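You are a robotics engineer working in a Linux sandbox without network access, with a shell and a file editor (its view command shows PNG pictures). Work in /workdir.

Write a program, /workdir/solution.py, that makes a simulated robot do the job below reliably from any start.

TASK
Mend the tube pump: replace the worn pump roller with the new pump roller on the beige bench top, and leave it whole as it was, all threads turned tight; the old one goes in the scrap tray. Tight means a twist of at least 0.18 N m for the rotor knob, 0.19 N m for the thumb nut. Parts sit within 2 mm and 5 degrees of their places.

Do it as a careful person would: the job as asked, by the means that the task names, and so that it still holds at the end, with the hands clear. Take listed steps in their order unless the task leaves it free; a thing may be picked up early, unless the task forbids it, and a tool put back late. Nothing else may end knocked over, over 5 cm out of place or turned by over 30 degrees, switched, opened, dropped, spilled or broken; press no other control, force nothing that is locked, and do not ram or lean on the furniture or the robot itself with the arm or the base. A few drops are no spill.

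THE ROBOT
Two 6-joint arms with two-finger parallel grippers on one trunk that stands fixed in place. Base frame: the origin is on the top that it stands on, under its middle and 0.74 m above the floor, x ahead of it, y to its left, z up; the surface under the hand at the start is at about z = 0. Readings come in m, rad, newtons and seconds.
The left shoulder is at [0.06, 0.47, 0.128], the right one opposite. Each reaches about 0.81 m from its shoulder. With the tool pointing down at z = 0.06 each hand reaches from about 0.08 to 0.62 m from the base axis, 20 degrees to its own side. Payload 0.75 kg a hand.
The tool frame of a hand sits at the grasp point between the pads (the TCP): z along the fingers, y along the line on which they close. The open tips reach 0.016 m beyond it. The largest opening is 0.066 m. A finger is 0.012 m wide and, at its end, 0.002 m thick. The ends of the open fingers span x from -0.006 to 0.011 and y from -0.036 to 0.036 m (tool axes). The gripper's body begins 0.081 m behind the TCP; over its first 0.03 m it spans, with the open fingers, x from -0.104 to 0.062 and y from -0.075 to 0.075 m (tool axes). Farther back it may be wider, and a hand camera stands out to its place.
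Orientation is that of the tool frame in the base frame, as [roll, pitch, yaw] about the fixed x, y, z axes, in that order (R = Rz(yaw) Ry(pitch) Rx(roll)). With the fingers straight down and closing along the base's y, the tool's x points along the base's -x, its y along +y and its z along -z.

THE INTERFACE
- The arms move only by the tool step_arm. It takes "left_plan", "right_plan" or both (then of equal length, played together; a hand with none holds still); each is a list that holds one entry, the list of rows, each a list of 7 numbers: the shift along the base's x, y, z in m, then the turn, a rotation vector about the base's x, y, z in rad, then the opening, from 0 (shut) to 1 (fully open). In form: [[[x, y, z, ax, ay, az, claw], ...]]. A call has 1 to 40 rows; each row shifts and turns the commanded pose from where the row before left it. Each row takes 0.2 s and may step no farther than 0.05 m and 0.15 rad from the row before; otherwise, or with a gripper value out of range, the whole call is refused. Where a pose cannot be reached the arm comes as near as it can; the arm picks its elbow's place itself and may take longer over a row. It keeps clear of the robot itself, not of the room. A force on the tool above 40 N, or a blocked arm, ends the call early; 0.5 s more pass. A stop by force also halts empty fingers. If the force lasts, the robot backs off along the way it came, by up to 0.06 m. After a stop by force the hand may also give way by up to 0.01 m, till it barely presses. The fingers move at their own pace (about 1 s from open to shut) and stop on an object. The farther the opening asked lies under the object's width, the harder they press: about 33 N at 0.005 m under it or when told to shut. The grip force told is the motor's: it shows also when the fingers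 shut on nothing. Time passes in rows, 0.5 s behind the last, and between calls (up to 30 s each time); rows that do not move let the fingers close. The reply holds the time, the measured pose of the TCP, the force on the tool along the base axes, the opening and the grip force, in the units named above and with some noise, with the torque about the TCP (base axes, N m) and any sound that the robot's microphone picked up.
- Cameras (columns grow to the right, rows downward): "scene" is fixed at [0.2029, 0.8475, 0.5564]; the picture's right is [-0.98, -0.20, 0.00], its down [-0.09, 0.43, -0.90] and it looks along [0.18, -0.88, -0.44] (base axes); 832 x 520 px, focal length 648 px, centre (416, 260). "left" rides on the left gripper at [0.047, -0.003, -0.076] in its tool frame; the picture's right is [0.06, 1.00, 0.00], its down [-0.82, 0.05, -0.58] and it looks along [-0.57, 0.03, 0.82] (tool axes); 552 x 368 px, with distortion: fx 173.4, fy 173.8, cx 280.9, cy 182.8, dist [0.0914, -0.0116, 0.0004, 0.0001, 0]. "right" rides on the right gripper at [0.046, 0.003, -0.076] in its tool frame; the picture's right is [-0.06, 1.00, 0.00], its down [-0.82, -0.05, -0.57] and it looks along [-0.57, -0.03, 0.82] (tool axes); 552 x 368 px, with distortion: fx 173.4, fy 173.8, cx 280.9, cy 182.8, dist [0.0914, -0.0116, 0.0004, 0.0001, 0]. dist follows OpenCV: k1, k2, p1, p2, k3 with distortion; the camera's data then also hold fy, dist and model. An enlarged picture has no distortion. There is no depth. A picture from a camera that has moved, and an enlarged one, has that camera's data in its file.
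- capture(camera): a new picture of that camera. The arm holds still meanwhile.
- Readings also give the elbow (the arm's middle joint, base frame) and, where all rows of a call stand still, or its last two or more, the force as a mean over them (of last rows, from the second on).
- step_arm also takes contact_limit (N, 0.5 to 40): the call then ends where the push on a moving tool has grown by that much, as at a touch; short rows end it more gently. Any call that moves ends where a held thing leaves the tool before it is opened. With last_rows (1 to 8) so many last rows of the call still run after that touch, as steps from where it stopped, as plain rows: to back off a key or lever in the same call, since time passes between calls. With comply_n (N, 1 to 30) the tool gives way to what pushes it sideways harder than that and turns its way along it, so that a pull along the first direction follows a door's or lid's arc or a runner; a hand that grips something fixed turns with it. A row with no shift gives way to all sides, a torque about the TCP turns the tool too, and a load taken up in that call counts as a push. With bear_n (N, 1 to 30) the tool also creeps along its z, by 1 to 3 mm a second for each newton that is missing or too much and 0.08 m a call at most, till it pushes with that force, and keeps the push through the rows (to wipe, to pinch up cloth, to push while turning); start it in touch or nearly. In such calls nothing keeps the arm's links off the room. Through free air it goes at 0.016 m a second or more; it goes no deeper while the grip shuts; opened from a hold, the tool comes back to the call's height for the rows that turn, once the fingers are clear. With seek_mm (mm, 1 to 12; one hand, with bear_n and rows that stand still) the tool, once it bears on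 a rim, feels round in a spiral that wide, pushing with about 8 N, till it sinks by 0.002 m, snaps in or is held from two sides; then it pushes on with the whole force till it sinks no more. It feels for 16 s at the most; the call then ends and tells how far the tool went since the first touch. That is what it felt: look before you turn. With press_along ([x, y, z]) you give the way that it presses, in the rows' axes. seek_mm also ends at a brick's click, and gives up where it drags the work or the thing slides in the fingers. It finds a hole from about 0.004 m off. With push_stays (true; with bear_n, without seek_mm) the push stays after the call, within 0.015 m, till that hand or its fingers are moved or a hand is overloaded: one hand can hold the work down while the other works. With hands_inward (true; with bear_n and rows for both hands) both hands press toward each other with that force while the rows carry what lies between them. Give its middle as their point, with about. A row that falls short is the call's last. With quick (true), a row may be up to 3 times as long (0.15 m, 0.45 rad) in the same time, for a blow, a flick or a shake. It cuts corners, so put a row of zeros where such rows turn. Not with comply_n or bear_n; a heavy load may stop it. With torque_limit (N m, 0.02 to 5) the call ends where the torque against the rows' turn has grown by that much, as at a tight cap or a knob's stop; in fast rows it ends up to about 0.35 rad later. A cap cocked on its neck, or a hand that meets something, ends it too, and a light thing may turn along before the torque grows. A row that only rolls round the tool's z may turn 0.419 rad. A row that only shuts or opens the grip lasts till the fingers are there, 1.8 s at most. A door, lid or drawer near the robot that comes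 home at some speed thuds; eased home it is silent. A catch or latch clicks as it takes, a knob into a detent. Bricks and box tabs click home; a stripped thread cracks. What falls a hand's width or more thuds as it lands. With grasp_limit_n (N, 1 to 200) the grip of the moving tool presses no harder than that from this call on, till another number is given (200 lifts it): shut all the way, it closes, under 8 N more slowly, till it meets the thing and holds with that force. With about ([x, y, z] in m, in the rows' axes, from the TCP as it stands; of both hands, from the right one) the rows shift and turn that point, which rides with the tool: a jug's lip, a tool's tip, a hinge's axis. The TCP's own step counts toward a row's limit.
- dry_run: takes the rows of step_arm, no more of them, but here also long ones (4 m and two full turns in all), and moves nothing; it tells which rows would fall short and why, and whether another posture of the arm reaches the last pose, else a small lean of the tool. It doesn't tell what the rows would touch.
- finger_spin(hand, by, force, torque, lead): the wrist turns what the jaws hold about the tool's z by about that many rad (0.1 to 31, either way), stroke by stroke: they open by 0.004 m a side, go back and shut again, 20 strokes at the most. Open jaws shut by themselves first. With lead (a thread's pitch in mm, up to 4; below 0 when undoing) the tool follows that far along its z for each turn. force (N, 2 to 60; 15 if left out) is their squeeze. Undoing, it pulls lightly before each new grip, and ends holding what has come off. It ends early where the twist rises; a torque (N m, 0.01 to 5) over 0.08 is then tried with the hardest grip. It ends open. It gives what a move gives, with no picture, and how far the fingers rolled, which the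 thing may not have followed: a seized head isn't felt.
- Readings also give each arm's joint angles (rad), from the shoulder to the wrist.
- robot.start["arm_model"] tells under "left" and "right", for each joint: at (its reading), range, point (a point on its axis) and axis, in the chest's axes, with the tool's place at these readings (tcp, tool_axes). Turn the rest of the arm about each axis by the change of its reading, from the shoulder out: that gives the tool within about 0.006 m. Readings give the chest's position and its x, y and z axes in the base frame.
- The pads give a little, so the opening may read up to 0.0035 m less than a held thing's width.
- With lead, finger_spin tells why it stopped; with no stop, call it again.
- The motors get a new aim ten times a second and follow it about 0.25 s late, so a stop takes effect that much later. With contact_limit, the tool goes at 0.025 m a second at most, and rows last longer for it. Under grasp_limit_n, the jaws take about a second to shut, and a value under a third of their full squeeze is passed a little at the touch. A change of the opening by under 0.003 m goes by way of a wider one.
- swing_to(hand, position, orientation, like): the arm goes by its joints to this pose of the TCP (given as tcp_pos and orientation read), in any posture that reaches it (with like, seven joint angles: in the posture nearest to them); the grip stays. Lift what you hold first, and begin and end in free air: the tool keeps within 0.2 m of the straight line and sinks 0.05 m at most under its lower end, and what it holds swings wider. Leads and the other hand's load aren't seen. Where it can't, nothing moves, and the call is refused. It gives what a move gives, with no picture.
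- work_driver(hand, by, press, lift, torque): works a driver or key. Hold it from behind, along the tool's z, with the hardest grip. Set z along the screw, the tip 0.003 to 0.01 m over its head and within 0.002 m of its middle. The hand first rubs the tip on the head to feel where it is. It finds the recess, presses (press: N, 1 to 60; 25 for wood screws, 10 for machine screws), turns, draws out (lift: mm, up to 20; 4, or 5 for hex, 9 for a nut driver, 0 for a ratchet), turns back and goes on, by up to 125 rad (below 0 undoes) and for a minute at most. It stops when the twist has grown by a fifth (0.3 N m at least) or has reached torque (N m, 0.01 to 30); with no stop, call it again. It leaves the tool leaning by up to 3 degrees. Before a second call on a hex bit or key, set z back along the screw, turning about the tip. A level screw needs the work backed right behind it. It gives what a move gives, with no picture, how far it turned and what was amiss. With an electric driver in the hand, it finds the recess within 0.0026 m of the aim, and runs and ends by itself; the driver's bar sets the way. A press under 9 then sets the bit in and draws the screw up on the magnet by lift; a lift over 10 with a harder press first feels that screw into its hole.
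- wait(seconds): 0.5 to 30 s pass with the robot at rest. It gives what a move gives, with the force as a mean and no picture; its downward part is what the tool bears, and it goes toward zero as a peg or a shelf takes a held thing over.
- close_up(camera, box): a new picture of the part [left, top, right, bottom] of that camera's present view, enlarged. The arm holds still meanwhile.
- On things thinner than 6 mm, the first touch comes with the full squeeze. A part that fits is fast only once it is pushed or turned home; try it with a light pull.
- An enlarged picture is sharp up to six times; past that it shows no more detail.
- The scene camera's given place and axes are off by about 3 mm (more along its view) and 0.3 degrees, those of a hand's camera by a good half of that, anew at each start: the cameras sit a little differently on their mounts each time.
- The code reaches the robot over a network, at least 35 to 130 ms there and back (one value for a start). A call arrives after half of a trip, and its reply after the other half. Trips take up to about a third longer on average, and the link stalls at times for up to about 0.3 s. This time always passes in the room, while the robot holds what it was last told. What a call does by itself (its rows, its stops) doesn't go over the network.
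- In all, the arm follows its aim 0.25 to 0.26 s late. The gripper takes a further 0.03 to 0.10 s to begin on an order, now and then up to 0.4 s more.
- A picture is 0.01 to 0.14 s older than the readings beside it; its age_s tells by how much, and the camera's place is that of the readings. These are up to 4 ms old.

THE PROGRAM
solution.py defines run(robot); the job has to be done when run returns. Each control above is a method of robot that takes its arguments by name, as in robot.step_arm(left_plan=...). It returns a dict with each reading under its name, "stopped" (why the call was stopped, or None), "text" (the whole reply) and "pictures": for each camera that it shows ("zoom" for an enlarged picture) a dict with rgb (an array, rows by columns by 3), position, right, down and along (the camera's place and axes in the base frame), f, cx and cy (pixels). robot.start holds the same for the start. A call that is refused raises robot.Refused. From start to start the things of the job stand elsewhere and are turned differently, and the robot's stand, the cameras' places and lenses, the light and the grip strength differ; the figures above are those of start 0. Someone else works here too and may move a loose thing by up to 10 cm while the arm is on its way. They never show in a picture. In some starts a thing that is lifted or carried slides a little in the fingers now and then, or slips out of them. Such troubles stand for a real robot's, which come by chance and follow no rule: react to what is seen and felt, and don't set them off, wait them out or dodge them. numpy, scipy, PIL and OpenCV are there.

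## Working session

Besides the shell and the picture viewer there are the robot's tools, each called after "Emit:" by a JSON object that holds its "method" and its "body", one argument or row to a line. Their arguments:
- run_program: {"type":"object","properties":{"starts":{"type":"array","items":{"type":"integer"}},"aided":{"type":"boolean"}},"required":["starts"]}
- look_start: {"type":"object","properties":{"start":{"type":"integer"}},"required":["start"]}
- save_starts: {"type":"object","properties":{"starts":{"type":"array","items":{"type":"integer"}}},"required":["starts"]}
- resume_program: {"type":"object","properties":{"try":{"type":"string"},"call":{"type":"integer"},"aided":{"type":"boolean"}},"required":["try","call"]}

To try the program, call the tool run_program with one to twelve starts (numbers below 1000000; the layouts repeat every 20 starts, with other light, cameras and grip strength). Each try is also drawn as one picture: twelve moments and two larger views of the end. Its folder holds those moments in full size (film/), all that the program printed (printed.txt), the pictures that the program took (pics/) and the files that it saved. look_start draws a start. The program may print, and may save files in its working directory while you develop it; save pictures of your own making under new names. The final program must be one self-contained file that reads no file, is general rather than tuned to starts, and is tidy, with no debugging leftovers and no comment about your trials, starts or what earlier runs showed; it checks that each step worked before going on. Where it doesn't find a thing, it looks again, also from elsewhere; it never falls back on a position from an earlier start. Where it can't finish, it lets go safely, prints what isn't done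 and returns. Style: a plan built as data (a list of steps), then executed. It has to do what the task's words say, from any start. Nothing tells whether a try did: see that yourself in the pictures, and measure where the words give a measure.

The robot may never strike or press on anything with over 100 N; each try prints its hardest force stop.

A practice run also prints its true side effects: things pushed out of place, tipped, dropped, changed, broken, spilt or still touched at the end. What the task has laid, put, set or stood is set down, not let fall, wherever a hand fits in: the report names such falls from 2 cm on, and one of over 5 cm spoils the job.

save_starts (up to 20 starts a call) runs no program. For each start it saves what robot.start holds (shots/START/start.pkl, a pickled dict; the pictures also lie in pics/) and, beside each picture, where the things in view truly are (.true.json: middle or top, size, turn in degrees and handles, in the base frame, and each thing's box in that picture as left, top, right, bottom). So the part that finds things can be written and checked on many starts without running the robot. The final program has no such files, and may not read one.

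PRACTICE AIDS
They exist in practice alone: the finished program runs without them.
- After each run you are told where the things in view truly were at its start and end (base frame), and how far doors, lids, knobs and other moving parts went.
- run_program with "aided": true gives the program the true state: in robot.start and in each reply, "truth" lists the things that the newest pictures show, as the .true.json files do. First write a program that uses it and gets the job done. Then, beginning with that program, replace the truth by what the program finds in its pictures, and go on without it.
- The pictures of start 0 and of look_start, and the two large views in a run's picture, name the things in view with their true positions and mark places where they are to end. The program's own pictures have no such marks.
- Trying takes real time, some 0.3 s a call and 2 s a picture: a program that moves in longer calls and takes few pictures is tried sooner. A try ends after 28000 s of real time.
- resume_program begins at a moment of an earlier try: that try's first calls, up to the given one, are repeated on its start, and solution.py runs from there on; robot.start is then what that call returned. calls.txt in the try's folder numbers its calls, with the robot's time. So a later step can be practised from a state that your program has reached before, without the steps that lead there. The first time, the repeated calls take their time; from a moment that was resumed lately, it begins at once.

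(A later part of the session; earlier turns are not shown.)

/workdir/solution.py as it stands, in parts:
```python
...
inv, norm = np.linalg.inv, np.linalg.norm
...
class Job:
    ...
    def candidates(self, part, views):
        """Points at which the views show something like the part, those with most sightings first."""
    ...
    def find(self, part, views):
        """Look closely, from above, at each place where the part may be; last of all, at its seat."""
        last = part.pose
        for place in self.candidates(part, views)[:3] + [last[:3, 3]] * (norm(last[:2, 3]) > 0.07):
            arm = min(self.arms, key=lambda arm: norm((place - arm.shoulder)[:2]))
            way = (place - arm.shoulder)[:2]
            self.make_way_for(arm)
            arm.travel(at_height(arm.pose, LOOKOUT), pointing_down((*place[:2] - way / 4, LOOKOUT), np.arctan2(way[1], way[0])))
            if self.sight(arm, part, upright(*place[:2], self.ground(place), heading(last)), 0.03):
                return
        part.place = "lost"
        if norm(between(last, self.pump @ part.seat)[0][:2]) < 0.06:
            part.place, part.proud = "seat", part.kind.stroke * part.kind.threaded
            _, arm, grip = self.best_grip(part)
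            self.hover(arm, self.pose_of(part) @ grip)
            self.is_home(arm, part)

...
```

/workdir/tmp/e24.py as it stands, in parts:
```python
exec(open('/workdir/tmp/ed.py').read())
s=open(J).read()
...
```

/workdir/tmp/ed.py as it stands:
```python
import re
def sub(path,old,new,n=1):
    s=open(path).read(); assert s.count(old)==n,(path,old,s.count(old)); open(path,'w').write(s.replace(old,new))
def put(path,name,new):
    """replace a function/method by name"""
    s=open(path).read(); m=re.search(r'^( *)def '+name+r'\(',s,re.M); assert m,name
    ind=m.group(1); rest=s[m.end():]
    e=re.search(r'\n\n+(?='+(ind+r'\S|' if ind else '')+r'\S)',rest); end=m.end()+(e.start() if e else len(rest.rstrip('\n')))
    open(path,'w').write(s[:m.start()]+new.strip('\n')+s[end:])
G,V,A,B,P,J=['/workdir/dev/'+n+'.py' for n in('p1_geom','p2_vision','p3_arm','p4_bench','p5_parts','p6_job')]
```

```bash
cd /workdir; sed -n 258,290p dev/p6_job.py; cat dev/p3_arm.py
```

```text
        room = np.min([room, norm(cells, axis=1) - 0.1, outside(cells, self.tray, TRAY_HALF), 0.48 - abs(cells[:, 1])], axis=0)
        out = np.max([norm(cells - one.shoulder[:2], axis=1) for one in (self.arms if shared else [arm])], axis=0)
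        merit = np.minimum(room - part.kind.radius, 0.06) - 0.15 * norm(cells - self.pump[:2, 3], axis=1)
        merit -= np.maximum(out - 0.53, 0) * 5 if shared else 0.3 * np.maximum(abs(out - 0.34) - 0.08, 0)
        options = []
        while len(options) < 8 and all(strain > 1.5 for _, strain in options):
            cell = cells[merit.argmax()]
            options.append(self.easiest_turn(arm, part, upright(*cell)))
            merit[norm(cells - cell, axis=1) < 0.04] = -1
        spot, strain = min(options, key=lambda option: option[1])
        if strain > 8:
            raise Trouble(f"there is no room for the {part.name}")
        return spot

    def make_way_for(self, arm):
        for other in self.arms:
            if other is not arm and norm(between(other.pose, other.home)[0]) > 0.04:
                other.travel(at_height(other.pose, LOOKOUT), other.home)

    def hover(self, arm, tool):
        """Go up, across and to rest above a pose, with the fingers and their load clear of the pump."""
        self.make_way_for(arm)
        here, hang = arm.pose, norm(self.holder[1].pose[:3, 3]) if self.holder else 0
        level = max(top for *_, top in self.obstacles()) + max(hang, 0.016) + 0.02
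        room = self.room_at(np.linspace(here[:3, 3], tool[:3, 3], 20)).min() - 0.12 * (max(here[2, 2], tool[2, 2]) > -0.9)
        crossing = np.clip(0.28 - 3 * room, level, LOOKOUT)
        arm.travel(at_height(here, max(crossing, here[2, 3])), at_height(tool, crossing), at_height(tool, level))
        arm.anchor()

    # -- handling

    def home_in(self, arm, part, grip):
        """Sight a loose part, then again from just above it, until it is seen to stay where it is."""

# ---------------------------------------------------------------- the arms

JOINTS = [0, 1, 3, 4, 5, 6]
WIDEST = 0.066
WRIST = 0.2
REACH = 0.598
FULL_STROKE = 2.85    # how far the last joint is rolled, either way


def camera_of(picture):
    pose = frame(picture["position"])
    pose[:3, :3] = Rotation.from_matrix(np.array([picture[k] for k in ("right", "down", "along")]).T).as_matrix()
    return pose


class Arm:
    """One arm with its camera. Poses are true ones: the readings, corrected by what the camera saw."""

    def __init__(self, robot, readings, side):
        self.robot, self.readings, self.side = robot, readings, side
        model, chest = robot.start["arm_model"][side], np.array(robot.start["chest position"])
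        self.rest, self.limits = np.array(model["at"])[JOINTS], np.array(model["range"])[JOINTS]
        self.axes = np.array(model["axis"])[JOINTS]
        self.axes /= norm(self.axes, axis=1, keepdims=True)
        self.pivots = np.array(model["point"])[JOINTS] + chest
        self.rest_pose = frame(np.array(model["tcp"]) + chest)
        self.rest_pose[:3, :3] = Rotation.from_matrix(np.array(model["tool_axes"]).T).as_matrix()
        self.shoulder = self.pivots[1]
        self.lens = {k: v for k, v in robot.start["pictures"][side].items() if k != "rgb"}
        self.size = robot.start["pictures"][side]["rgb"].shape[1::-1]
        self.given_mount = inv(self.read_pose) @ camera_of(self.lens)
        self.mount = self.given_mount
        self.offsets = np.zeros(6)
        self.gains = np.ones(3)
        self.claw = 1.0
        self.roll_axis, self.anchored = -UP, False
        self.winding = np.sign(self.axes[5] @ self.rest_pose[:3, 2])
        self.sign = np.sign(self.shoulder[1])
        self.home = pointing_down((0.15, self.sign * 0.35, 0.32))

    # -- readings and kinematics

    def reading(self, name):
        return np.array(self.readings[f"{self.side}_{name}"])

    @property
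    def joints(self):
        return self.reading("joint angles")[JOINTS]

    @property
    def wound(self):
        """The angle of the last joint, counted the way that drives a thread in."""
        return self.winding * self.joints[5]

    @property
    def gap(self):
        return float(self.reading("finger_gap"))

    @property
    def force(self):
        return self.reading("ft_force")

    @property
    def twist(self):
        """The torque with which the hand drives a thread in."""
        return -float(self.reading("torque") @ self.read_pose[:3, 2])

    @property
    def read_pose(self):
        pose = frame(self.reading("tcp_pos"))
        pose[:3, :3] = Rotation.from_euler("xyz", self.reading("orientation")).as_matrix()
        return pose

    @property
    def pose(self):
        return self.correction(self.joints, self.offsets) @ self.read_pose

    def correction(self, joints, offsets):
        return self.forward(joints + offsets)[0] @ inv(self.forward(joints)[0])

    def forward(self, joints):
        """Tool pose and Jacobian at these joint angles."""
        carried, axes, pivots = np.eye(4), [], []
        for axis, pivot, angle in zip(self.axes, self.pivots, joints - self.rest):
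            axes.append(carried[:3, :3] @ axis)
            pivots.append(apply(carried, pivot))
            turn = frame(turn=axis * angle)
            turn[:3, 3] = pivot - turn[:3, :3] @ pivot
            carried = carried @ turn
        pose = carried @ self.rest_pose
        return pose, np.c_[np.cross(axes, pose[:3, 3] - np.array(pivots)), axes].T

    def solve(self, pose):
        """Joint readings at which the tool truly has this pose, or None. The last joint's limits are not heeded."""
        joints = self.rest.copy()
        for _ in range(40 if self.stretch(pose) < REACH + 0.004 else 0):
            now, jacobian = self.forward(joints)
            error = np.concatenate(between(now, pose))
            if norm(error) < 2e-5:
                joints = wrapped(joints - self.offsets)
                inside = (joints > self.limits[:, 0] + 0.08) & (joints < self.limits[:, 1] - 0.08)
                return joints if inside[:5].all() else None
            step = jacobian.T @ np.linalg.solve(jacobian @ jacobian.T + 1e-5 * np.eye(6), error)
            joints += step / max(1, abs(step).max() / 0.5)
        return None

    def stretch(self, pose):
        return norm(apply(pose, (0, 0, -WRIST)) - self.shoulder)

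    def within_reach(self, pose, point=(0, 0, 0)):
        """The pose, leant about `point` of the tool toward the shoulder as far as the arm needs to reach it."""
        pivot, leant = frame(apply(pose, point)), pose
        for _ in range(150):
            if self.stretch(leant) < REACH and self.solve(leant) is not None:
                return leant
            hinge = np.cross(self.shoulder - leant[:3, 3], leant[:3, 2])
            leant = pivot @ frame(turn=0.005 * hinge / norm(hinge)) @ inv(pivot) @ leant
        raise Trouble(f"the {self.side} arm cannot reach {pose[:3, 3].round(3)}")

    # -- moving

    def call(self, control, **arguments):
        reply = getattr(self.robot, control)(**arguments)
        self.readings.update({k: v for k, v in reply.items() if k.startswith(("left_", "right_"))})
        return reply

    def rows(self, shift, turn=(0, 0, 0), pace=0.045):
        count = int(max(1, np.ceil(norm(shift) / pace), np.ceil(norm(turn) / 0.145)))
        return [[*(np.r_[shift, turn] / count).tolist(), self.claw]] * count

    def play(self, rows, **options):
        """Run rows and keep track of the commanded roll axis. False if they were cut short."""
        for first in range(0, len(rows), 40):
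            reply = self.call("step_arm", **{f"{self.side}_plan": [rows[first:first + 40]]}, **options)
            for row in rows[first:first + 40]:
                self.roll_axis = frame(turn=row[3:6])[:3, :3] @ self.roll_axis
            if reply["stopped"]:
                self.roll_axis = self.read_pose[:3, 2]
            if reply["stopped"] or "out of reach" in reply["text"]:
                self.anchored = False
                if reply["stopped"] and "torque" not in reply["stopped"]:
                    raise Trouble(f"the {self.side} arm stopped: {reply['stopped']}")
                return False
        return True

    def anchor(self):
        """In free air, command the pose that is read, so that the commanded roll axis is known exactly."""
        if not self.anchored:
            sag = 0.03 * (norm(self.pose[:2, 3] - self.shoulder[:2]) - 0.2)
            pose = shifted(self.read_pose, UP * sag)
            with contextlib.suppress(self.robot.Refused):
                self.call("swing_to", hand=self.side, position=pose[:3, 3].tolist(),
                          orientation=self.reading("orientation").tolist(), like=self.reading("joint angles").tolist())
                self.roll_axis, self.anchored = pose[:3, 2], True

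    def roll(self, angle, pace=0.41, rise=0.0, **options):
        """Turn the last joint alone; a positive angle drives a thread in."""
        count = int(max(1, np.ceil(abs(angle) / pace)))
        return self.play([[0, 0, rise / count, *(self.roll_axis * angle / count).tolist(), self.claw]] * count, **options)

    def roll_to(self, wound, **options):
        return self.roll(wound - self.wound, **options)

    def nudge(self, shift, turn=(0, 0, 0), pace=0.02, **options):
        return self.play(self.rows(shift, turn, pace), **options)

    def travel(self, *goals, pace=0.03):
        """Along straight lines through these poses, rolling the way that the wrist allows."""
        route = [self.joints]
        for goal in goals:
            start, end = route[-1], self.solve(self.within_reach(goal))
            if abs(wrapped(end[5] - start[5])) < 0.45:
                end[5] = start[5] + wrapped(end[5] - start[5])
            end[5] = np.clip(end[5], -FULL_STROKE - 0.05, FULL_STROKE + 0.05)
            origin = self.forward(start + self.offsets)[0]
            shift, turn = between(origin, goal)
            count = int(max(norm(shift) / pace, norm(turn) / 0.135, abs(end - start)[5] / 0.2)) + 1
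            for share in np.arange(1, count + 1) / count:
                guess = start + share * (end - start)
                pose = self.forward(guess + self.offsets)[0]
                pose[:3, 3] = origin[:3, 3] + share * shift
                route.append(self.solve(self.within_reach(pose)))
        poses = [self.forward(joints)[0] for joints in route]
        return self.play([row for pair in zip(poses, poses[1:]) for row in self.rows(*between(*pair))])

    def rise(self, height):
        """Go straight up by this much, making up for what the joints swallow."""
        level = self.pose[2, 3] + height
        for _ in range(3):
            if self.pose[2, 3] < level - 0.003:
                self.travel(at_height(self.pose, level), pace=0.01)

    def rock(self):
        """Sway the tool a little along and about each axis, to ease a jam."""
        ways = np.diag([0.003, 0.003, 0, 0.025, 0.025, 0.06])[[0, 1, 3, 4, 5]]
        self.play([[*(sign * way).tolist(), self.claw] for way in ways for sign in (1, 0, -1, -1, 0, 1)])

    def correction_step(self, pose, point):
        """Shift and turn that bring `point` of the tool to where it is at this pose.

        The last millimetres sideways are made by tipping the wrist, whose steps are finer than the arm's.
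        """
        now, pose = self.pose, self.within_reach(pose, point)
        miss, turn = apply(pose, point) - apply(now, point), between(now, pose)[1]
        lever = apply(now, point) - apply(now, (0, 0, -WRIST))
        tip = np.cross(lever, miss * (1, 1, 0)) / (lever @ lever) * (norm(miss[:2]) > 0.00025)
        if norm((turn - tip)[:2]) > 0.022 or now[2, 2] > -0.9:
            return between(now, pose)
        return UP * (miss - np.cross(tip, lever))[2] + np.cross(tip, now[:3, 2] * WRIST), tip + UP * turn[2]

    def settle(self, pose, point=(0, 0, 0), slack=0.0006, slack_z=0.003, slack_yaw=0.05, tries=7):
        """Correct the command until `point` of the tool is where it is at this pose, unless something is in the way.

        The arm rises and sinks in jerks, so its height is corrected only in part, and only where it has to be.
        """
        pose, owed = self.within_reach(pose, point), np.zeros(3)
        for attempt in range(tries + 1):
            now = self.pose
            miss, turn = apply(pose, point) - apply(now, point), between(now, pose)[1]
            level = abs(miss[2]) < slack_z
            if level and norm(miss[:2]) < slack and norm(turn[:2]) < 0.028 and abs(turn[2]) < slack_yaw:
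                return True
            if norm(owed) > 0.006 and norm(self.force) > 10:
                self.nudge(-owed)
                return False
            if attempt < tries:
                shift, turn = self.correction_step(shifted(pose, -UP * miss[2] * (1 if level else 0.3)), point)
                self.nudge(shift, turn)
                owed += shift - between(now, self.pose)[0]
        return norm(miss[:2]) < 2 * slack and abs(miss[2]) < 2 * slack_z

    def set_gap(self, gap, **options):
        self.claw = float(np.clip(gap / WIDEST, 0, 1))
        return self.nudge((0, 0, 0), **options)

    # -- looking

    def raw_pixels(self, points):
        local = apply(inv(self.pose @ self.mount), points)
        flat = np.clip(local[:, :2] / np.maximum(local[:, 2:], 0.01), -1.6, 1.6)
        square = np.sum(flat ** 2, axis=1, keepdims=True)
        k1, k2 = self.lens.get("dist", (0, 0))[:2]
        return flat * (1 + k1 * square + k2 * square ** 2) * self.lens["f"] + (self.lens["cx"], self.lens["cy"])

    def shoot(self, points=None, margin=12):
        """A picture enlarged to just hold these points, or of the whole view, with the readings that go with it."""
        size = np.array(self.size)
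        low, high = np.zeros(2), size
        if points is not None:
            pixels = np.clip(self.raw_pixels(points), 0, size)
            span = size * np.clip(np.max((np.ptp(pixels, axis=0) + 2 * margin) / size), 1 / 5, 1)
            low = np.clip((pixels.min(0) + pixels.max(0) - span) / 2, 0, size - span)
            high = low + span
        reply = self.call("close_up", camera=self.side, box=[int(round(v)) for v in (*low, *high)])
        return reply["pictures"]["zoom"], self.joints, self.gap

    def develop(self, shot):
        """The view that a shot gives with the present calibration."""
        picture, joints, gap = shot
        read_pose = camera_of(picture) @ inv(self.given_mount)
        tool = self.correction(joints, self.offsets) @ read_pose
        view = View(picture, tool @ self.mount, self.gains)
        view.tool, view.read_pose, view.joints = tool, read_pose, joints
        for side in (-1, 1):
            view.hide(apply(tool, (np.vstack([FINGER_TIP, FINGER_BACK]) + (0, gap / 2, 0)) * (1, side, 1)))
        return view

    def look(self, points=None, margin=12):
        return self.develop(self.shoot(points, margin))

    def calibrate_colours(self, shots):
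        """The colour balance, from the beige of the bench."""
        pixels = np.vstack([picture["rgb"][:150:3, ::3].reshape(-1, 3) for picture, _, _ in shots]).astype(float)
        pixels = pixels[pixels.sum(1) > 200]
        for width in (0.035, 0.02):
            self.gains = BENCH_COLOUR / np.median(pixels[off_beige(pixels * self.gains) < width], axis=0)

    def calibrate_mount(self):
        """The camera's place on the hand, from the fingertips in its picture."""
        view = self.look(apply(self.pose, [(0.016, -0.045, 0.016), (-0.012, 0.045, 0)]))
        fit = Fit([view], finger_edges(self.gap), view.tool, [0.004] * 3 + [0] * 3, (30, 20, 10, 5, 3), 40)
        if fit.share > 0.6:
            self.mount = inv(fit.pose) @ view.camera
        return fit.share > 0.6


def calibrate_joints(sightings):
    """Set the arms' joint offsets from sightings (arm, view, fit) of the pump, and return its pose."""
    arms, pump = list({arm: None for arm, _, _ in sightings}), sightings[0][2].pose
    usual = np.radians([1, 1, 1, 3, 3, 3])

    def misfit(values):
        errors = [values[3:] / np.tile(usual, len(arms))]
        for arm, view, fit in sightings:
            offsets = values[3:].reshape(-1, 6)[arms.index(arm)]
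            camera = arm.correction(view.joints, offsets) @ view.read_pose @ arm.mount
            shift, turn = between(camera, upright(values[0], values[1], 0, values[2]) @ inv(fit.pose) @ view.camera)
            errors += [shift / 0.001, turn / 0.004]
        return np.concatenate(errors)

    values = least_squares(misfit, np.r_[pump[:2, 3], heading(pump), np.zeros(6 * len(arms))], loss="soft_l1").x
    if abs(values[3:]).max() > 0.2:
        raise Trouble("the sightings of the pump do not agree")
    for arm, offsets in zip(arms, values[3:].reshape(-1, 6)):
        arm.offsets = offsets
    return upright(values[0], values[1], 0, values[2])
```

```bash
cd /workdir; cat dev/p1_geom.py dev/p2_vision.py
```

```text
import contextlib
import copy
from dataclasses import dataclass, replace

import cv2
import numpy as np
from scipy.optimize import least_squares
from scipy.spatial.transform import Rotation

inv, norm = np.linalg.inv, np.linalg.norm
UP = np.array([0.0, 0.0, 1.0])


class Trouble(Exception):
    """A step did not work."""


# ---------------------------------------------------------------- geometry

def frame(place=(0, 0, 0), turn=(0, 0, 0)):
    """Pose matrix from a position and a rotation vector."""
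    pose = np.eye(4)
    pose[:3, :3] = cv2.Rodrigues(np.array(turn, float))[0]
    pose[:3, 3] = place
    return pose


def upright(x, y, z=0.0, yaw=0.0):
    return frame((x, y, z), (0, 0, yaw))


def shifted(pose, shift):
    return frame(shift) @ pose


def at_height(pose, z):
    return shifted(pose, UP * (z - pose[2, 3]))


def apply(pose, points):
    return np.asarray(points, float) @ pose[:3, :3].T + pose[:3, 3]


def between(start, goal):
    """Shift and rotation vector, along the base axes, that lead from one pose to another."""
    turn = Rotation.from_matrix(goal[:3, :3] @ start[:3, :3].T).as_rotvec()
    return goal[:3, 3] - start[:3, 3], turn


def heading(pose):
    return np.arctan2(pose[1, 0], pose[0, 0])


def tilt(pose):
    return np.arccos(np.clip(pose[2, 2], -1, 1))


def wrapped(angle, period=2 * np.pi):
    return (angle + period / 2) % period - period / 2


def pointing_down(place, yaw=0.0, lean=0.0):
    """Tool pose with the camera facing along `yaw`; `lean` tips the wrist to the camera's side."""
    return frame(place, (0, 0, yaw)) @ frame(turn=(0, -lean, 0)) @ np.diag([-1.0, 1, -1, 1])


def facing(tool):
    """The yaw along which a tool's camera faces."""
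    return np.arctan2(-tool[0, 1], tool[1, 1])


def block(low, high, rounding=0.0):
    """Corner points of a box with rounded edges."""
    ways = np.array([(i, j, 3 - i - j) for i in range(4) for j in range(4 - i)], float)
    ways /= norm(ways, axis=1, keepdims=True)
    middle, half = np.add(low, high) / 2, np.subtract(high, low) / 2
    signs = [(x, y, z) for x in (-1, 1) for y in (-1, 1) for z in (-1, 1)]
    return np.vstack([middle + np.array(s) * (half - rounding + rounding * ways) for s in signs])


def ring(radius, z, x=0.0, y=0.0, count=48):
    angle = np.arange(count) * 2 * np.pi / count
    return np.c_[x + radius * np.cos(angle), y + radius * np.sin(angle), np.full(count, z)]


def drum(radius, foot, top, bevel=0.0, x=0.0, y=0.0):
    """Corner points of an upright cylinder with bevelled rims."""
    rims = ((radius - bevel, foot), (radius, foot + bevel), (radius, top - bevel), (radius - bevel, top))
    return np.vstack([ring(r, z, x, y) for r, z in rims])


# ---------------------------------------------------------------- fitting outlines to pictures

BENCH_COLOUR = np.array([190.0, 178.0, 148.0])
FINGER_TIP = np.array([(0.01325, 0.0235, -0.02), (0.00835, 0.0016, 0.016), (0.00835, -0.0001, 0.016),
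                       (-0.00167, -0.0001, 0.016), (-0.01115, 0.0025, -0.01)])
FINGER_BACK = np.array([(-0.024, 0.006, -0.045), (-0.024, 0.045, -0.045), (0.015, 0.045, -0.035)])


def tealness(rgb):
    return (rgb[..., 1] + rgb[..., 2] - 2 * rgb[..., 0]) / (rgb.sum(-1) + 30)


def redness(rgb):
    return (rgb[..., 0] - rgb[..., 1]) / (rgb.sum(-1) + 30)


def blueness(rgb):
    return rgb[..., 2] / (rgb.sum(-1) + 1)


def off_beige(rgb):
    """How far a colour's hue lies from the bench's."""
    return norm(rgb / (rgb.sum(-1, keepdims=True) + 1) - BENCH_COLOUR / BENCH_COLOUR.sum(), axis=-1)


def is_beige(rgb):
    return (off_beige(rgb) < 0.022) & (rgb.sum(-1) > 0.45 * BENCH_COLOUR.sum())


def is_red(rgb):
    return (redness(rgb) > 0.17) & (rgb[..., 1] < 1.25 * rgb[..., 2])


def is_black(rgb):
    return (rgb.max(-1) < np.where(blueness(rgb) > 0.29, 105, 60)) & (abs(tealness(rgb)) < 0.15)


def is_orange(rgb):
    return (redness(rgb) > 0.13) & (rgb[..., 1] > 1.25 * rgb[..., 2]) & (rgb[..., 0] > 120)


def is_brown(rgb):
    return (redness(rgb) > 0.055) & (rgb[..., 1] > 1.15 * rgb[..., 2]) & (rgb[..., 0] < 160)


def is_tinted(rgb):
    return (tealness(rgb) > -0.068) & (tealness(rgb) < 0.2) & (rgb.max(-1) > 80) & (rgb.max(-1) < 215)


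def is_white(rgb):
    return (blueness(rgb) > 0.308) & (abs(tealness(rgb)) < 0.06) & (rgb.min(-1) > 130)


def sample(image, pixels):
    grid = np.asarray(pixels, np.float32).reshape(len(pixels), -1, 2)
    found = cv2.remap(image, grid, None, cv2.INTER_LINEAR, borderMode=cv2.BORDER_REPLICATE)
    return found.reshape(pixels.shape[:-1] + image.shape[2:])


class View:
    """An undistorted picture with the pose of its camera."""

    def __init__(self, picture, camera, gains):
        self.rgb = (picture["rgb"] * gains).astype(np.float32)
        self.height, self.width = self.rgb.shape[:2]
        self.focal = picture["f"]
        self.centre = np.array([picture["cx"], picture["cy"]]) - 0.5
        self.camera = camera
        self.hidden = np.zeros((self.height, self.width), np.uint8)

    def project(self, points):
        local = apply(inv(self.camera), points)
        return local[..., :2] / np.maximum(local[..., 2:], 0.005) * self.focal + self.centre

    def on_level(self, pixels, z):
        """Where the rays through these pixels meet the level z."""
        flat = (np.asarray(pixels, float) - self.centre) / self.focal
        rays = np.concatenate([flat, np.ones_like(flat[..., :1])], -1) @ self.camera[:3, :3].T
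        return self.camera[:3, 3] + rays * (z - self.camera[2, 3]) / np.minimum(rays[..., 2:], -1e-3)

    def shows(self, pixels, margin=3):
        u, v = pixels[..., 0], pixels[..., 1]
        inside = (u > margin) & (u < self.width - 1 - margin) & (v > margin) & (v < self.height - 1 - margin)
        rows, columns = np.clip(v, 0, self.height - 1).astype(int), np.clip(u, 0, self.width - 1).astype(int)
        return inside & (self.hidden[rows, columns] == 0)

    def cover(self, points, grow=0):
        """Mask of the pixels that a convex body takes up."""
        mask = np.zeros_like(self.hidden)
        hull = cv2.convexHull(np.clip(self.project(points), -5000, 5000).round().astype(np.int32))
        cv2.fillConvexPoly(mask, hull, 1)
        if grow:
            cv2.polylines(mask, [hull], True, int(grow > 0), 2 * abs(grow))
        return mask

    def hide(self, points, grow=4):
        self.hidden |= self.cover(points, grow)

    def outline(self, points, spacing=4.0):
        """Points along the silhouette of a convex body, with their outward normals in the picture."""
        pixels = self.project(points)
        first = cv2.convexHull(pixels.astype(np.float32), returnPoints=False)[:, 0]
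        second = np.roll(first, -1)
        sides = pixels[second] - pixels[first]
        lengths = norm(sides, axis=1) + 1e-9
        marks = np.r_[0, np.cumsum(lengths)]
        along = np.arange(0, min(marks[-1], 20000) - 1e-6, spacing)
        side = np.searchsorted(marks, along, side="right") - 1
        share = ((along - marks[side]) / lengths[side])[:, None]
        normals = np.c_[sides[side, 1], -sides[side, 0]] / lengths[side, None]
        return points[first[side]] * (1 - share) + points[second[side]] * share, normals


# Edge rules: from the colours just inside and just outside of an edge, how well it suits a body.

def teal_on_white(inner, outer):
    suits = (tealness(inner) > 0.12) & (tealness(outer) < tealness(inner) - 0.05)
    return (outer[..., 0] - inner[..., 0]) * suits


def white_on_teal(inner, outer):
    return teal_on_white(outer, inner)


def dark(inner, outer):
    return (outer.max(-1) - inner.max(-1)) * (inner.max(-1) < 125)


def orange(inner, outer):
    return 400 * (redness(inner) - redness(outer)) * (redness(inner) > 0.09)


def tinted(inner, outer):
    return 900 * (np.minimum(tealness(inner), 0) - np.minimum(tealness(outer), 0))


def white(inner, outer):
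    return 0.5 * (inner[..., 2] - outer[..., 2]) + 0.4 * tinted(inner, outer)


def find_edges(view, pixels, normals, rule, reach):
    """Offset along each normal to the best edge within reach, and that edge's strength."""
    steps = np.arange(-reach - 4, reach + 4.1, 0.5)
    line = pixels[:, None] + normals[:, None] * steps[None, :, None]
    across = normals[:, None, ::-1] * (-1, 1)
    colours = sum(sample(view.rgb, line + k * across) for k in (-1, 0, 1)) / 3
    wide = rule(colours[:, :-8], colours[:, 8:])
    steps = steps[4:-4]
    sharp = norm(colours[:, 6:-2] - colours[:, 2:-6], axis=-1)
    score = np.sqrt(np.maximum(wide, 0) * sharp) * (1 - 0.4 * (steps / (reach + 2)) ** 2)
    best, row = np.argmax(score[:, 4:-4], axis=1) + 4, np.arange(len(pixels))
    near = best[:, None] + np.arange(-2, 3)
    peak = near[row, np.argmax(sharp[row[:, None], near], axis=1)]
    before, at, after = (sharp[row, peak + k] for k in (-2, 0, 2))
    fine = np.clip(0.5 * (before - after) / np.minimum(before - 2 * at + after, -1e-6), -0.6, 0.6)
    return steps[peak] + fine, wide[row, best]


def silhouette(rule, *bodies, holes=()):
    """Edge source for a thing made of convex bodies.

    An upright hole (radius, top, x, y) shows only clear of the bench, where the one rim is seen through the other.
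    """
    def source(view, pose):
        placed = [apply(pose, points) for points in bodies]
        for points in placed:
            rim, normals = view.outline(points)
            pixels = view.project(rim)
            keep = view.shows(pixels)
            for other in placed:
                if other is not points:
                    keep &= sample(view.cover(other, 2), pixels) == 0
            yield rim[keep], normals[keep], rule
        for radius, top, x, y in holes if pose[2, 3] > 0.01 else ():
            rims = [apply(pose, ring(radius, z, x, y)) for z in (0, top)]
            for near, far in (rims, rims[::-1]):
                rim, normals = view.outline(near, 3)
                pixels = view.project(rim)
                keep = view.shows(pixels) & (sample(view.cover(far), pixels) > 0)
                yield rim[keep], -normals[keep], rule
    return source


def finger_edges(gap):
    """Edge source for the two fingertips, in the tool's frame."""
    def source(view, pose):
        for side in (-1, 1):
            corners = apply(pose, (FINGER_TIP + (0, gap / 2, 0)) * (1, side, 1))
            pixels = view.project(corners)
            for first, low, high in ((0, 0.5, 0.9), (2, 0.15, 0.85), (3, 0.1, 0.6)):
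                way = pixels[first + 1] - pixels[first]
                normal = side * np.array([-way[1], way[0]]) / norm(way)
                share = np.linspace(low, high, 16)[:, None]
                yield corners[first] + share * (corners[first + 1] - corners[first]), np.tile(normal, (16, 1)), dark
    return source


class Fit:
    """A body's pose, refined until its edges lie on those in the pictures.

    `freedom` holds how far the pose may be off along and about its own axes. `share` is the part
    of the visible outline that was found in place, `count` the number of those edge points.
    """

    def __init__(self, views, source, pose, freedom, reaches=(8, 5, 3, 2), strength=14):
        freedom = np.maximum(freedom, 1e-7)
        self.pose, self.share, self.count = pose, 0.0, 0
        change = np.zeros(6)
        for reach in reaches:
            slopes, offsets, total = [np.zeros((0, 6))], [np.zeros(0)], 0
            for view in views:
                for points, normals, rule in source(view, self.pose):
                    if len(points):
                        offset, found = find_edges(view, view.project(points), normals, rule, reach)
                        slopes.append(self._slopes(view, points, normals)[found > strength])
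                        offsets.append(offset[found > strength])
                        total += len(points)
            slopes, offsets, step = np.vstack(slopes), np.concatenate(offsets), np.zeros(6)
            for width in np.linspace(reach, 0.3 + reach / 8, 6):
                weights = 1 / (1 + ((offsets - slopes @ step) / width) ** 2) ** 2
                stiffness = slopes.T @ (slopes * weights[:, None]) + np.diag(freedom ** -2.0)
                step = np.linalg.solve(stiffness, slopes.T @ (weights * offsets) - change / freedom ** 2)
            change += step
            self.pose = self.pose @ frame(step[:3], step[3:])
            self.count = int(np.sum(abs(offsets - slopes @ step) < 1.2))
            self.share = self.count / max(total, 1)

    def _slopes(self, view, points, normals):
        """How far each edge point moves along its normal as the pose changes."""
        local = apply(inv(view.camera), points)
        flat = local[:, :2] / local[:, 2:]
        pull = np.c_[normals, -np.sum(normals * flat, axis=1)] * view.focal / local[:, 2:]
        pull = pull @ view.camera[:3, :3].T @ self.pose[:3, :3]
        return np.c_[pull, np.cross(apply(inv(self.pose), points), pull)]
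```

```bash
cd /workdir; cat dev/p4_bench.py dev/p5_parts.py; cat dev/hook.py dev/x3.py dev/x5.py dev/build.sh
```

```text
# ---------------------------------------------------------------- the pump, the tray and the bench

CELL = 0.004
CELLS = np.stack(np.meshgrid(np.arange(-0.12, 0.66, CELL), np.arange(-0.52, 0.52, CELL), indexing="ij"), -1)
PLATE = block((-0.064, -0.05, 0.066), (0.064, 0.046, 0.072), 0.002)
CLAMPS = [block((x - 0.0075, -0.048, 0.071), (x + 0.0075, -0.038, 0.089), 0.001) for x in (-0.0315, 0.0315)]
PUMP_PRISMS = [(0, 0, (0.07, 0.065), 0, 0.072), (0, 0, (0, 0), 0.036, 0.085), (0, 0, (0, 0), 0.004, 0.119),
               *[(side * 0.05, 0, (0, 0), 0.006, 0.119) for side in (-1, 1)],
               *[(side * 0.016, 0.009, (0, 0), 0.009, 0.1) for side in (-1, 1)]]
PUMP_HULL = np.vstack([block((-0.07, -0.065, 0), (0.07, 0.065, 0.072)), block((-0.063, -0.04, 0.1), (0.063, 0.04, 0.112)),
                       block((-0.063, -0.013, 0.1), (0.063, 0.013, 0.156))])
TRAY_HALF, TRAY_FLOOR, TRAY_RIM = np.array([0.055, 0.04]), 0.004, 0.028


def from_above(view, z):
    """The picture's colours on the bench grid at the level z, and which cells it shows."""
    pixels = view.project(np.dstack([CELLS, np.full(CELLS.shape[:2], z)]))
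    return sample(view.rgb, pixels), view.shows(pixels)


def outside(points, pose, half):
    """Signed distance of points from an upright rectangle, seen from above."""
    beyond = abs((points[..., :2] - pose[:2, 3]) @ pose[:2, :2]) - half
    return norm(np.maximum(beyond, 0), axis=-1) + np.minimum(beyond.max(-1), 0)


def match_rectangle(evidence, half):
    """The upright pose at which a rectangle has most evidence just inside and least just outside."""
    around = np.stack(np.meshgrid(*[np.arange(-24, 25) * CELL] * 2, indexing="ij"), -1)
    best = (-np.inf, None)
    for yaw in np.radians(np.arange(0, 180, 5)):
        distance = outside(around, upright(0, 0, 0, yaw), half)
        inner, outer = (distance < -0.001) & (distance > -0.014), (distance > 0.002) & (distance < 0.012)
        score = cv2.filter2D(evidence, -1, inner / inner.sum() - outer / outer.sum(), borderType=cv2.BORDER_CONSTANT)
        if score.max() > best[0]:
            best = (score.max(), upright(*CELLS.reshape(-1, 2)[score.argmax()], 0, yaw))
    return best


def pump_edges(view, pose):
    """Edge source for the pump's teal plate and its two white clamps."""
    yield from silhouette(teal_on_white, PLATE)(view, pose)
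    for clamp in CLAMPS:
        yield from silhouette(white_on_teal, clamp)(view, pose)


def fit_pump(view, guess):
    return Fit([view], pump_edges, guess, [0.003] * 3 + [0.006] * 3, (12, 8, 4, 2), 22)


def find_pump(view):
    """How well the view shows the pump's teal plate, and a fit of the pump each way round."""
    colours, seen = from_above(view, 0.072)
    blue = (colours[..., 2] - colours[..., 1]) / (colours.sum(-1) + 30) > 0.07
    teal = np.clip(tealness(colours) / 0.08 - 1.0, 0, 1) * ~blue
    match, middle = match_rectangle((teal - 0.5) * seen, (0.064, 0.048))
    fits = [Fit([view], pump_edges, middle @ upright(0, 0, 0, yaw) @ frame((0, 0.002, 0)),
                [0.01] * 3 + [0.05] * 3, (12, 10, 6, 4, 3, 2), 22) for yaw in (0, np.pi)]
    return match, fits


def find_tray(view):
    """How well the view shows the red tray, and its pose."""
    colours, seen = from_above(view, TRAY_RIM - 0.004)
    red = np.clip(redness(colours) / 0.1 - 1.2, 0, 1)
    return match_rectangle((red - 0.5) * seen, TRAY_HALF)


def bare_bench(view):
    """The cells of the bench grid that the view shows to be empty."""
    colours, seen = from_above(view, 0.0)
    return seen & is_beige(colours)

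# ---------------------------------------------------------------- the parts

PITCH = 0.001
FALLEN = 0.4          # the tilt from which a part counts as fallen over
FINGERTIPS = (0.003, 0, 0.012)
YAWS = np.radians(np.arange(-180, 180, 15))


@dataclass
class Kind:
    """What a sort of part looks like, and how it is gripped and fitted. Heights count from its foot."""
    colour: object
    edges: object
    prisms: list          # the room it takes up: half length, half width, radius of the corners, top
    hold: float           # the height at which it is gripped
    pad: tuple            # the point of the tool that meets it there
    width: float          # its width between the pads
    stroke: float         # how far it goes down its pins or its thread
    threaded: bool = False
    two_ended: bool = False
    period: float = 0.0   # the turn after which it fits again; 0 if it is round
    play: float = 0.011   # how much wider than it the fingers may open on the pump
    holes: tuple = ()     # holes that tell how it is turned
    falls: tuple = ()     # how it may lie when it has fallen over: its tilt and the height of its foot

    @property
    def radius(self):
        return max(np.hypot(x, y) + radius for x, y, radius, _ in self.prisms)

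    @property
    def height(self):
        return max(top for *_, top in self.prisms)

    def middle(self, pose):
        return apply(pose, UP * self.height / 2)

    def bounds(self, pose, margin=0.0):
        return apply(pose, drum(self.radius + margin, 0, self.height))

    def grip(self, yaw, lean=0.0):
        """The tool's pose in the part's frame; with a steep lean, the part is taken by the fingertips."""
        return pointing_down(UP * self.hold, yaw, lean) @ frame(-np.array(self.pad if abs(lean) < FALLEN else FINGERTIPS))

    def guesses(self, view, place, ground, yaw):
        """The poses in which it may stand or lie where the view shows a blob of it."""
        poses = [upright(*place[:2], ground, yaw + turn) for turn in np.unique(np.arange(-4, 5) / 9 * self.period)]
        for angle, lift in self.falls:
            lying = frame(UP * lift, (0, angle, 0))
            lying[0, 3] = -self.middle(lying)[0]
            x, y, _ = view.on_level(view.project(place), self.middle(lying)[2])
            poses += [upright(x, y, ground, turn) @ lying for turn in YAWS[::2]]
        return poses

    def fit_resting(self, view, guess):
        """A fit of it as it rests on the bench, free to slide and to turn about the vertical."""
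        base = upright(*self.middle(guess)[:2])
        lie, turning = inv(base) @ guess, 0.1 if tilt(guess) > FALLEN else 0.05 * bool(self.period)
        fit = Fit([view], lambda _, pose: self.edges(view, pose @ lie), base,
                  [0.004, 0.004, 0.001, 0.005, 0.005, turning], (25, 12, 6, 3, 2))
        fit.pose = self.turned_to_holes(view, fit.pose @ lie)
        if fit.count < 20 or view.shows(view.project(self.bounds(fit.pose))).mean() < 0.45:
            fit.share = 0.0
        return fit

    def turned_to_holes(self, view, pose):
        """The pose, turned about its axis to where the rims of the holes stand out most."""
        def contrast(turned):
            inner, outer = (view.project(apply(turned, np.vstack([ring(radius + side, top, x, y, 24) for radius, top, x, y in self.holes])))
                            for side in (-0.0007, 0.0007))
            seen = view.shows(inner) & view.shows(outer)
            return np.sum(np.minimum(norm(sample(view.rgb, inner) - sample(view.rgb, outer), axis=1), 25) * seen) / (seen.sum() + 8)

        if not self.holes:
            return pose
        return max((pose @ upright(0, 0, 0, turn) for turn in np.linspace(-0.5, 0.5, 121) * self.period), key=contrast)


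GUARD_PLATE = np.vstack([drum(0.011, 0, 0.005, 0, x, y) for x in (-0.051, 0.051) for y in (-0.029, 0.029)])
GUARD_HOLES = [(0.004, 0.005, x, 0) for x in (-0.05, 0.05)]
DISC_HOLES = [(0.0035, 0.005, x, y) for x, y in ((0, -0.0185), (-0.016, 0.00925), (0.016, 0.00925))]
ROLLER_BODY = drum(0.009, 0, 0.022, 0.0005)

NUT = Kind(is_black, silhouette(dark, drum(0.0065, 0, 0.033, 0.0005), drum(0.01295, 0.032, 0.044, 0.0007)),
           prisms=[(0, 0, 0.013, 0.044)], hold=0.038, pad=(0, 0, 0.002), width=0.0256, stroke=0.007,
           threaded=True, falls=[(1.375, 0.0064)])
KNOB = Kind(is_orange, silhouette(orange, drum(0.0066, 0, 0.009), drum(0.0139, 0.008, 0.02, 0.0005)),
            prisms=[(0, 0, 0.014, 0.02)], hold=0.014, pad=(0, 0, 0.008), width=0.028, stroke=0.007,
            threaded=True, play=0.02, falls=[(0.83, 0.0049), (np.pi / 2, 0.014)])
GUARD = Kind(is_tinted, silhouette(tinted, GUARD_PLATE, holes=GUARD_HOLES),
             prisms=[(0.062, 0.04, 0, 0.005), (0, 0, 0.021, 0.034)], hold=0.018, pad=(0.003, 0, 0.009), width=0.042,
             stroke=0.012, period=np.pi)
DISC = Kind(is_black, silhouette(dark, drum(0.027, 0, 0.005, 0.001), holes=DISC_HOLES),
            prisms=[(0, 0, 0.027, 0.005), (0, 0, 0.011, 0.013)], hold=0.0075, pad=(0.003, 0, 0.0135), width=0.022,
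            stroke=0.02, period=2 * np.pi / 3, holes=DISC_HOLES)
ROLLER = Kind(is_white, silhouette(white, ROLLER_BODY),
              prisms=[(0, 0, 0.009, 0.022)], hold=0.015, pad=FINGERTIPS, width=0.018, stroke=0.027,
              two_ended=True, falls=[(np.pi / 2, 0.009)])
WORN_ROLLER = replace(ROLLER, colour=is_brown, edges=silhouette(dark, ROLLER_BODY))


@dataclass(eq=False)
class Part:
    name: str
    kind: Kind
    seat: np.ndarray          # its pose on the pump
    place: str = "seat"       # seat, bench, hand or lost
    pose: np.ndarray = None   # its pose off the pump; in the hand, in the tool's frame
    proud: float = 0.0        # how far it stands above its seat

    @property
    def fallen(self):
        return self.place == "bench" and tilt(self.pose) > FALLEN


def hand_points(gap):
    """Points on the underside of a hand (fingers, rail, camera, rear housing and wrist), in the tool's frame."""
    points = []
    for z, low, high, thick in ((0.016, -0.002, 0.008, 0.002), (0.007, -0.005, 0.009, 0.007), (-0.002, -0.008, 0.011, 0.012),
                                (-0.02, -0.015, 0.016, 0.022), (-0.04, -0.025, 0.025, 0.028), (-0.06, -0.025, 0.025, 0.03)):
        points += [(x, side * (gap / 2 + y), z) for x in (low, high) for y in np.linspace(0, thick, 4) for side in (-1, 1)]
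    for low, high, half, z in ((-0.03, 0.03, 0.075, -0.077), (0.03, 0.068, 0.022, -0.07), (-0.115, -0.03, 0.026, -0.098)):
        points += [(x, y, z) for x in np.arange(low, high + 0.003, 0.0095) for y in np.linspace(-half, half, int(half / 0.005))]
    return np.vstack([points] + [ring(0.05, z, count=12) for z in (-0.13, -0.17, -0.21, -0.25)])


def blobs(view, kind):
    """Points above the bench at which the view shows a patch of a kind's colour and size."""
    colours = cv2.GaussianBlur(view.rgb, (0, 0), view.focal / 400)
    mask = cv2.morphologyEx((kind.colour(colours) & (view.hidden == 0)).astype(np.uint8), cv2.MORPH_OPEN, np.ones((3, 3)))
    count, labels, stats, middles = cv2.connectedComponentsWithStats(mask)
    places = []
    for label in range(1, count):
        place = view.on_level(middles[label], 0.9 * kind.prisms[0][-1])
        if norm(place - view.camera[:3, 3]) < 0.6:
            size = stats[label, cv2.CC_STAT_AREA] / max(view.cover(kind.bounds(upright(*place[:2]))).sum(), 1)
            if 0.15 < size < 1.5:
                inner, outer = (cv2.dilate((labels == label).astype(np.uint8), np.ones((k, k))) for k in (7, 15))
                around = colours[(outer > inner) & (view.hidden == 0)]
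                if np.sum((off_beige(around) < 0.022) | is_red(around)) > 0.45 * len(around):
                    places.append(place)
    return places

# ======== dev only ========
import pickle, os, time
np.set_printoptions(suppress=True, linewidth=200, precision=4)
CAP=[1500,8000]
class Spy:
    def __init__(s, robot, n=0): s._r=robot; s.start=robot.start; s.Refused=robot.Refused; s.n=n; s.log=[]; s.truth=robot.start.get('truth'); s.t0=time.time()
    def __getattr__(s, name):
        def f(**k):
            if s.n>CAP[0] or time.time()-s.t0>CAP[1]: raise RuntimeError('dev cap')
            t0=time.time(); r=getattr(s._r,name)(**k); s.n+=1; r['wall']=time.time()-t0; s.t=r.get('t',getattr(s,'__dict__').get('t',0))
            if r.get('truth'): s.truth=r['truth']
            if name=='step_arm' and (extra(r) or r['stopped']): print('   !',s.n,r['stopped'],extra(r))
            s.log.append((s.n,name,k,{a:b for a,b in r.items() if a!='pictures'})); return r
        return f
def mm(v): return np.round(np.array(v)*1000,1).tolist()
def dg(v): return np.round(np.degrees(v),1).tolist()
def show(T): return f'{mm(T[:3,3])} tilt {dg(T[:2,2])} yaw {dg(heading(T))}'
def extra(r): return ' | '.join(l for l in r['text'].split('\n') if not l.startswith(('left_','right_','left joints allow','right joints allow','chest','t:','stops so far')))
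def state(name,obj,robot):
    G=globals()
    class P(pickle.Pickler):
        def persistent_id(s,o):
            if o is robot: return 'robot'
            if isinstance(o,Kind): return next(k for k in G if G[k] is o)
            n=getattr(o,'__name__',None)
            if isinstance(n,str) and G.get(n) is o and getattr(o,'__module__','')==__name__: return n
    P(open(f'state_{name}.pkl','wb')).dump((robot.n,obj)); print('STATE',name,'call',robot.n)
def restore(path,robot):
    G=globals()
    class U(pickle.Unpickler):
        def persistent_load(s,i): return robot if i=='robot' else G[i]
    robot.n,obj=U(open(path,'rb')).load(); return obj
VIEWS=[]; FITS=[]
_shoot=Arm.shoot
def _spy_shoot(self,*a,**k):
    shot=_shoot(self,*a,**k); v=self.develop(shot); shot[0]['index']=len(VIEWS)
    VIEWS.append(dict(side=self.side,camera=v.camera,tool=v.tool,read_pose=v.read_pose,joints=v.joints,gap=self.gap,gains=self.gains.copy(),f=v.focal,centre=v.centre,n=self.robot.n,truth=self.robot.truth,mount=self.mount,offsets=self.offsets.copy(),pic={a:b for a,b in shot[0].items() if a!='rgb'}))
    return shot
Arm.shoot=_spy_shoot
def overlay(v,source,pose,colour,im=None):
    if im is None: im=cv2.resize(np.clip(v.rgb,0,255).astype(np.uint8),None,fx=2,fy=2,interpolation=cv2.INTER_CUBIC)
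    for pts,n,r in source(v,pose):
        for p in (v.project(pts) if len(pts) else []): cv2.circle(im,(int(p[0]*2+1),int(p[1]*2+1)),1,colour,-1)
    return im
def load_views(run):
    import glob
    out=[]
    for d,f in zip(pickle.load(open(run+'/views.pkl','rb')),sorted(glob.glob(run+'/pics/*_zoom.png'),key=lambda f:int(os.path.basename(f).split('_')[0]))):
        v=View(dict(rgb=cv2.imread(f)[...,::-1],f=d['f'],cx=d['centre'][0]+.5,cy=d['centre'][1]+.5),d['camera'],d['gains'])
        for k in d:
            if k not in('centre',): setattr(v,k,d[k])
        for side in (-1,1): v.hide(apply(v.tool,(np.vstack([FINGER_TIP,FINGER_BACK])+(0,d['gap']/2,0))*(1,side,1)))
        v.file=f; v.shot=(dict(d.get('pic',{}),rgb=cv2.imread(f)[...,::-1]),d['joints'],d['gap']); out.append(v)
    return out
def montage(ims,path,cols=3,scale=1):
    ims=[cv2.resize(np.clip(i,0,255).astype(np.uint8),None,fx=scale,fy=scale,interpolation=cv2.INTER_AREA) for i in ims]
    ims+= [ims[0]*0]*(-len(ims)%cols); cv2.imwrite(path,np.vstack([np.hstack(ims[i:i+cols]) for i in range(0,len(ims),cols)])[...,::-1])
TRUE={'left nut':'thumb nut','right nut':'thumb nut','guard':'pump guard','knob':'rotor knob','disc':'rotor disc','worn roller':'worn pump roller','new roller':'pump roller'}
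ROBOT=[None]; DEPTH=[0]
def brief(x):
    if isinstance(x,Part): return x.name
    if isinstance(x,Arm): return x.side
    if isinstance(x,np.ndarray): return show(x) if x.shape==(4,4) else str(x)
    if isinstance(x,np.floating): return f'{x:.4f}'
    if isinstance(x,tuple): return ' '.join(brief(i) for i in x)
    if isinstance(x,list): return '..'
    if isinstance(x,float): return f'{x:.4f}'
    return str(x)
def trace(cls,name):
    f=getattr(cls,name)
    def g(self,*a,**k):
        r=ROBOT[0]; n=r.n if r else 0; out='?'
        try:
            out=f(self,*a,**k); return out
        except Exception as e: out=f'RAISED {type(e).__name__} {e}'; raise
        finally:
            arm=self if isinstance(self,Arm) else next((x for x in a if isinstance(x,Arm)),None)
            if r: print(f'[{n}-{r.n} t{r.__dict__.get("t",0):.0f}] {name}({" ".join(brief(x) for x in a if isinstance(x,(Part,Arm,str)))})',brief(out) if out is not None else '',*([f'F{arm.force.round(0).tolist()} gap {arm.gap*1000:.1f}'] if arm else []))
    setattr(cls,name,g)
_fit=Fit.__init__
def _spy_fit(self,views,source,pose,*a,**k):
    _fit(self,views,source,pose,*a,**k)
    import sys; who=sys._getframe(1).f_code.co_name
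    if ROBOT[0] and who not in('find_pump','<listcomp>','<genexpr>') and VIEWS:
        d=inv(pose)@self.pose; i=len(VIEWS)-1; VIEWS[-1].setdefault('fits',[]).append((who,pose,self.pose))
        print(f'      v{i} {who} {self.share:.2f}/{self.count} moved {mm(d[:3,3]+d[:3,2]*.11*(who=="fit_pump")-UP*.11*(who=="fit_pump"))} {dg(between(np.eye(4),d)[1])}')
Fit.__init__=_spy_fit

import builtins,traceback
def dev_run(robot,body):
    robot=Spy(robot); ROBOT[0]=robot; out=open('trace.txt','w',buffering=1)
    globals()['print']=lambda *a,**k: builtins.print(*a,**k,file=out)
    try: body(robot)
    except Exception: t=traceback.format_exc(); out.write(t); builtins.print(t[-400:])
    finally: pickle.dump(robot.log,open('log.pkl','wb')); pickle.dump(VIEWS,open('views.pkl','wb'))
for n in 'look_round find sight best_grip parking_spot comes_up unscrew lower touch_down pick set_down insert nip_up is_home stand_up free_hands'.split(): trace(Job,n)
for n in ('anchor','rock'): trace(Arm,n) if n=='rock' else None
_turn=Job.turn
def _t(s,arm,part,angle,**k):
    r=_turn(s,arm,part,angle,**k); P=inv(s.pump@part.seat)@arm.pose
    print(f'    turn {arm.side} {angle:.2f} {r} turns {part.proud*1000:.2f} twist {arm.twist:.2f} at {mm(P[:3,3]-UP*part.kind.hold)} F{arm.force.round(0).tolist()} gap {arm.gap*1000:.1f}'); return r
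Job.turn=_t
_cl=Job.clutter_at
def _c(s,*a):
    r=_cl(s,*a); print('      clutter',len(r)); return r
Job.clutter_at=_c
def _wrap(verb):
    f=getattr(Job,verb)
    def g(s,*a):
        print('=====',verb,*a); r=f(s,*a); state(verb+'_'+'_'.join(a).replace(' ','_'),s,ROBOT[0]); return r
    setattr(Job,verb,g)
for v in 'look_round take_off scrap put_on tighten'.split(): _wrap(v)
_run=run
def summary():
    L=open('trace.txt').read().split('\n'); builtins.print('calls',ROBOT[0].n,'t',round(ROBOT[0].t),*[l[:110] for l in L if l.startswith(('Trouble','Not done','The pump'))][:8],sep=' | ')
def body(robot):
    RESUME
def run(robot): dev_run(robot,body); summary()

def drop(robot,job,name):
    part=job.parts[name]; arm=job.pick(part)
    goal=job.parking_spot(arm,part,True); job.holder=(arm,part)
    job.hover(arm,shifted(goal@inv(part.pose),(0,arm.sign*-.06,0)) if name!='new roller' else shifted(goal@inv(part.pose),(0,arm.sign*.06,0)))
    rows=[list(r) for r in arm.rows((0,arm.sign*(.12 if name!='new roller' else -.12),0),pace=.03)]
    for r in rows[2:]: r[6]=.9
    with contextlib.suppress(Trouble): arm.play(rows)
    arm.set_gap(0)
    job.free_hands(); job.look_round()
    tr=[(t['name'],t['centre'],t['tilt']) for t in robot.truth if t['name']==TRUE[name]]
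    print('DROPPED',name,part.place,show(part.pose),dg(tilt(part.pose))); builtins.print(name,part.place,dg(tilt(part.pose)),end='; ')
    state('dropped_'+name.replace(' ','_'),job,robot)
def body(robot):
    job=Job(robot); job.look_round()
    for name in('new roller','left nut'):
        drop(robot,job,name); part=job.parts[name]
        if part.fallen:
            ok=succeeds(robot,(job.stand_up,part)); builtins.print('stood',ok,part.place,dg(tilt(part.pose)),end='; ')
            if not ok: job.free_hands(); job.look_round()
    job.stand_clear()
# usage: build.sh [statefile stepindex]
cd /workdir; cat dev/p[0-9]_*.py dev/hook.py dev/x3.py > solution.py
if [ -n "$1" ]; then R="execute(robot,restore('$1',robot),PLAN[$2:$3])"; else R="_run(robot)"; fi
python3 - "$R" <<'P'
import sys,ast
s=open('/workdir/solution.py').read().replace('    RESUME','    '+sys.argv[1]); ast.parse(s); open('/workdir/solution.py','w').write(s)
P
date
```

```bash
cd /workdir; python3 - <<'E'
exec(open('/workdir/tmp/ed.py').read())
sub(J,"""        last = part.pose
        for place in self.candidates(part, views)[:3] + [last[:3, 3]] * (norm(last[:2, 3]) > 0.07):
""","""        last, places = part.pose, self.candidates(part, views)[:3]
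        if last[:2, 3].any():
            places.append(last[:3, 3])
        for place in places:
""")
E
cat dev/p[0-9]_*.py dev/hook.py dev/x3.py dev/x5.py | sed 's/^    RESUME/    pass/' > solution.py; python3 -c "import ast;ast.parse(open('solution.py').read())"; python3 -m pyflakes solution.py 2>&1 | head
```

```text
python3.13: No module named pyflakes
```

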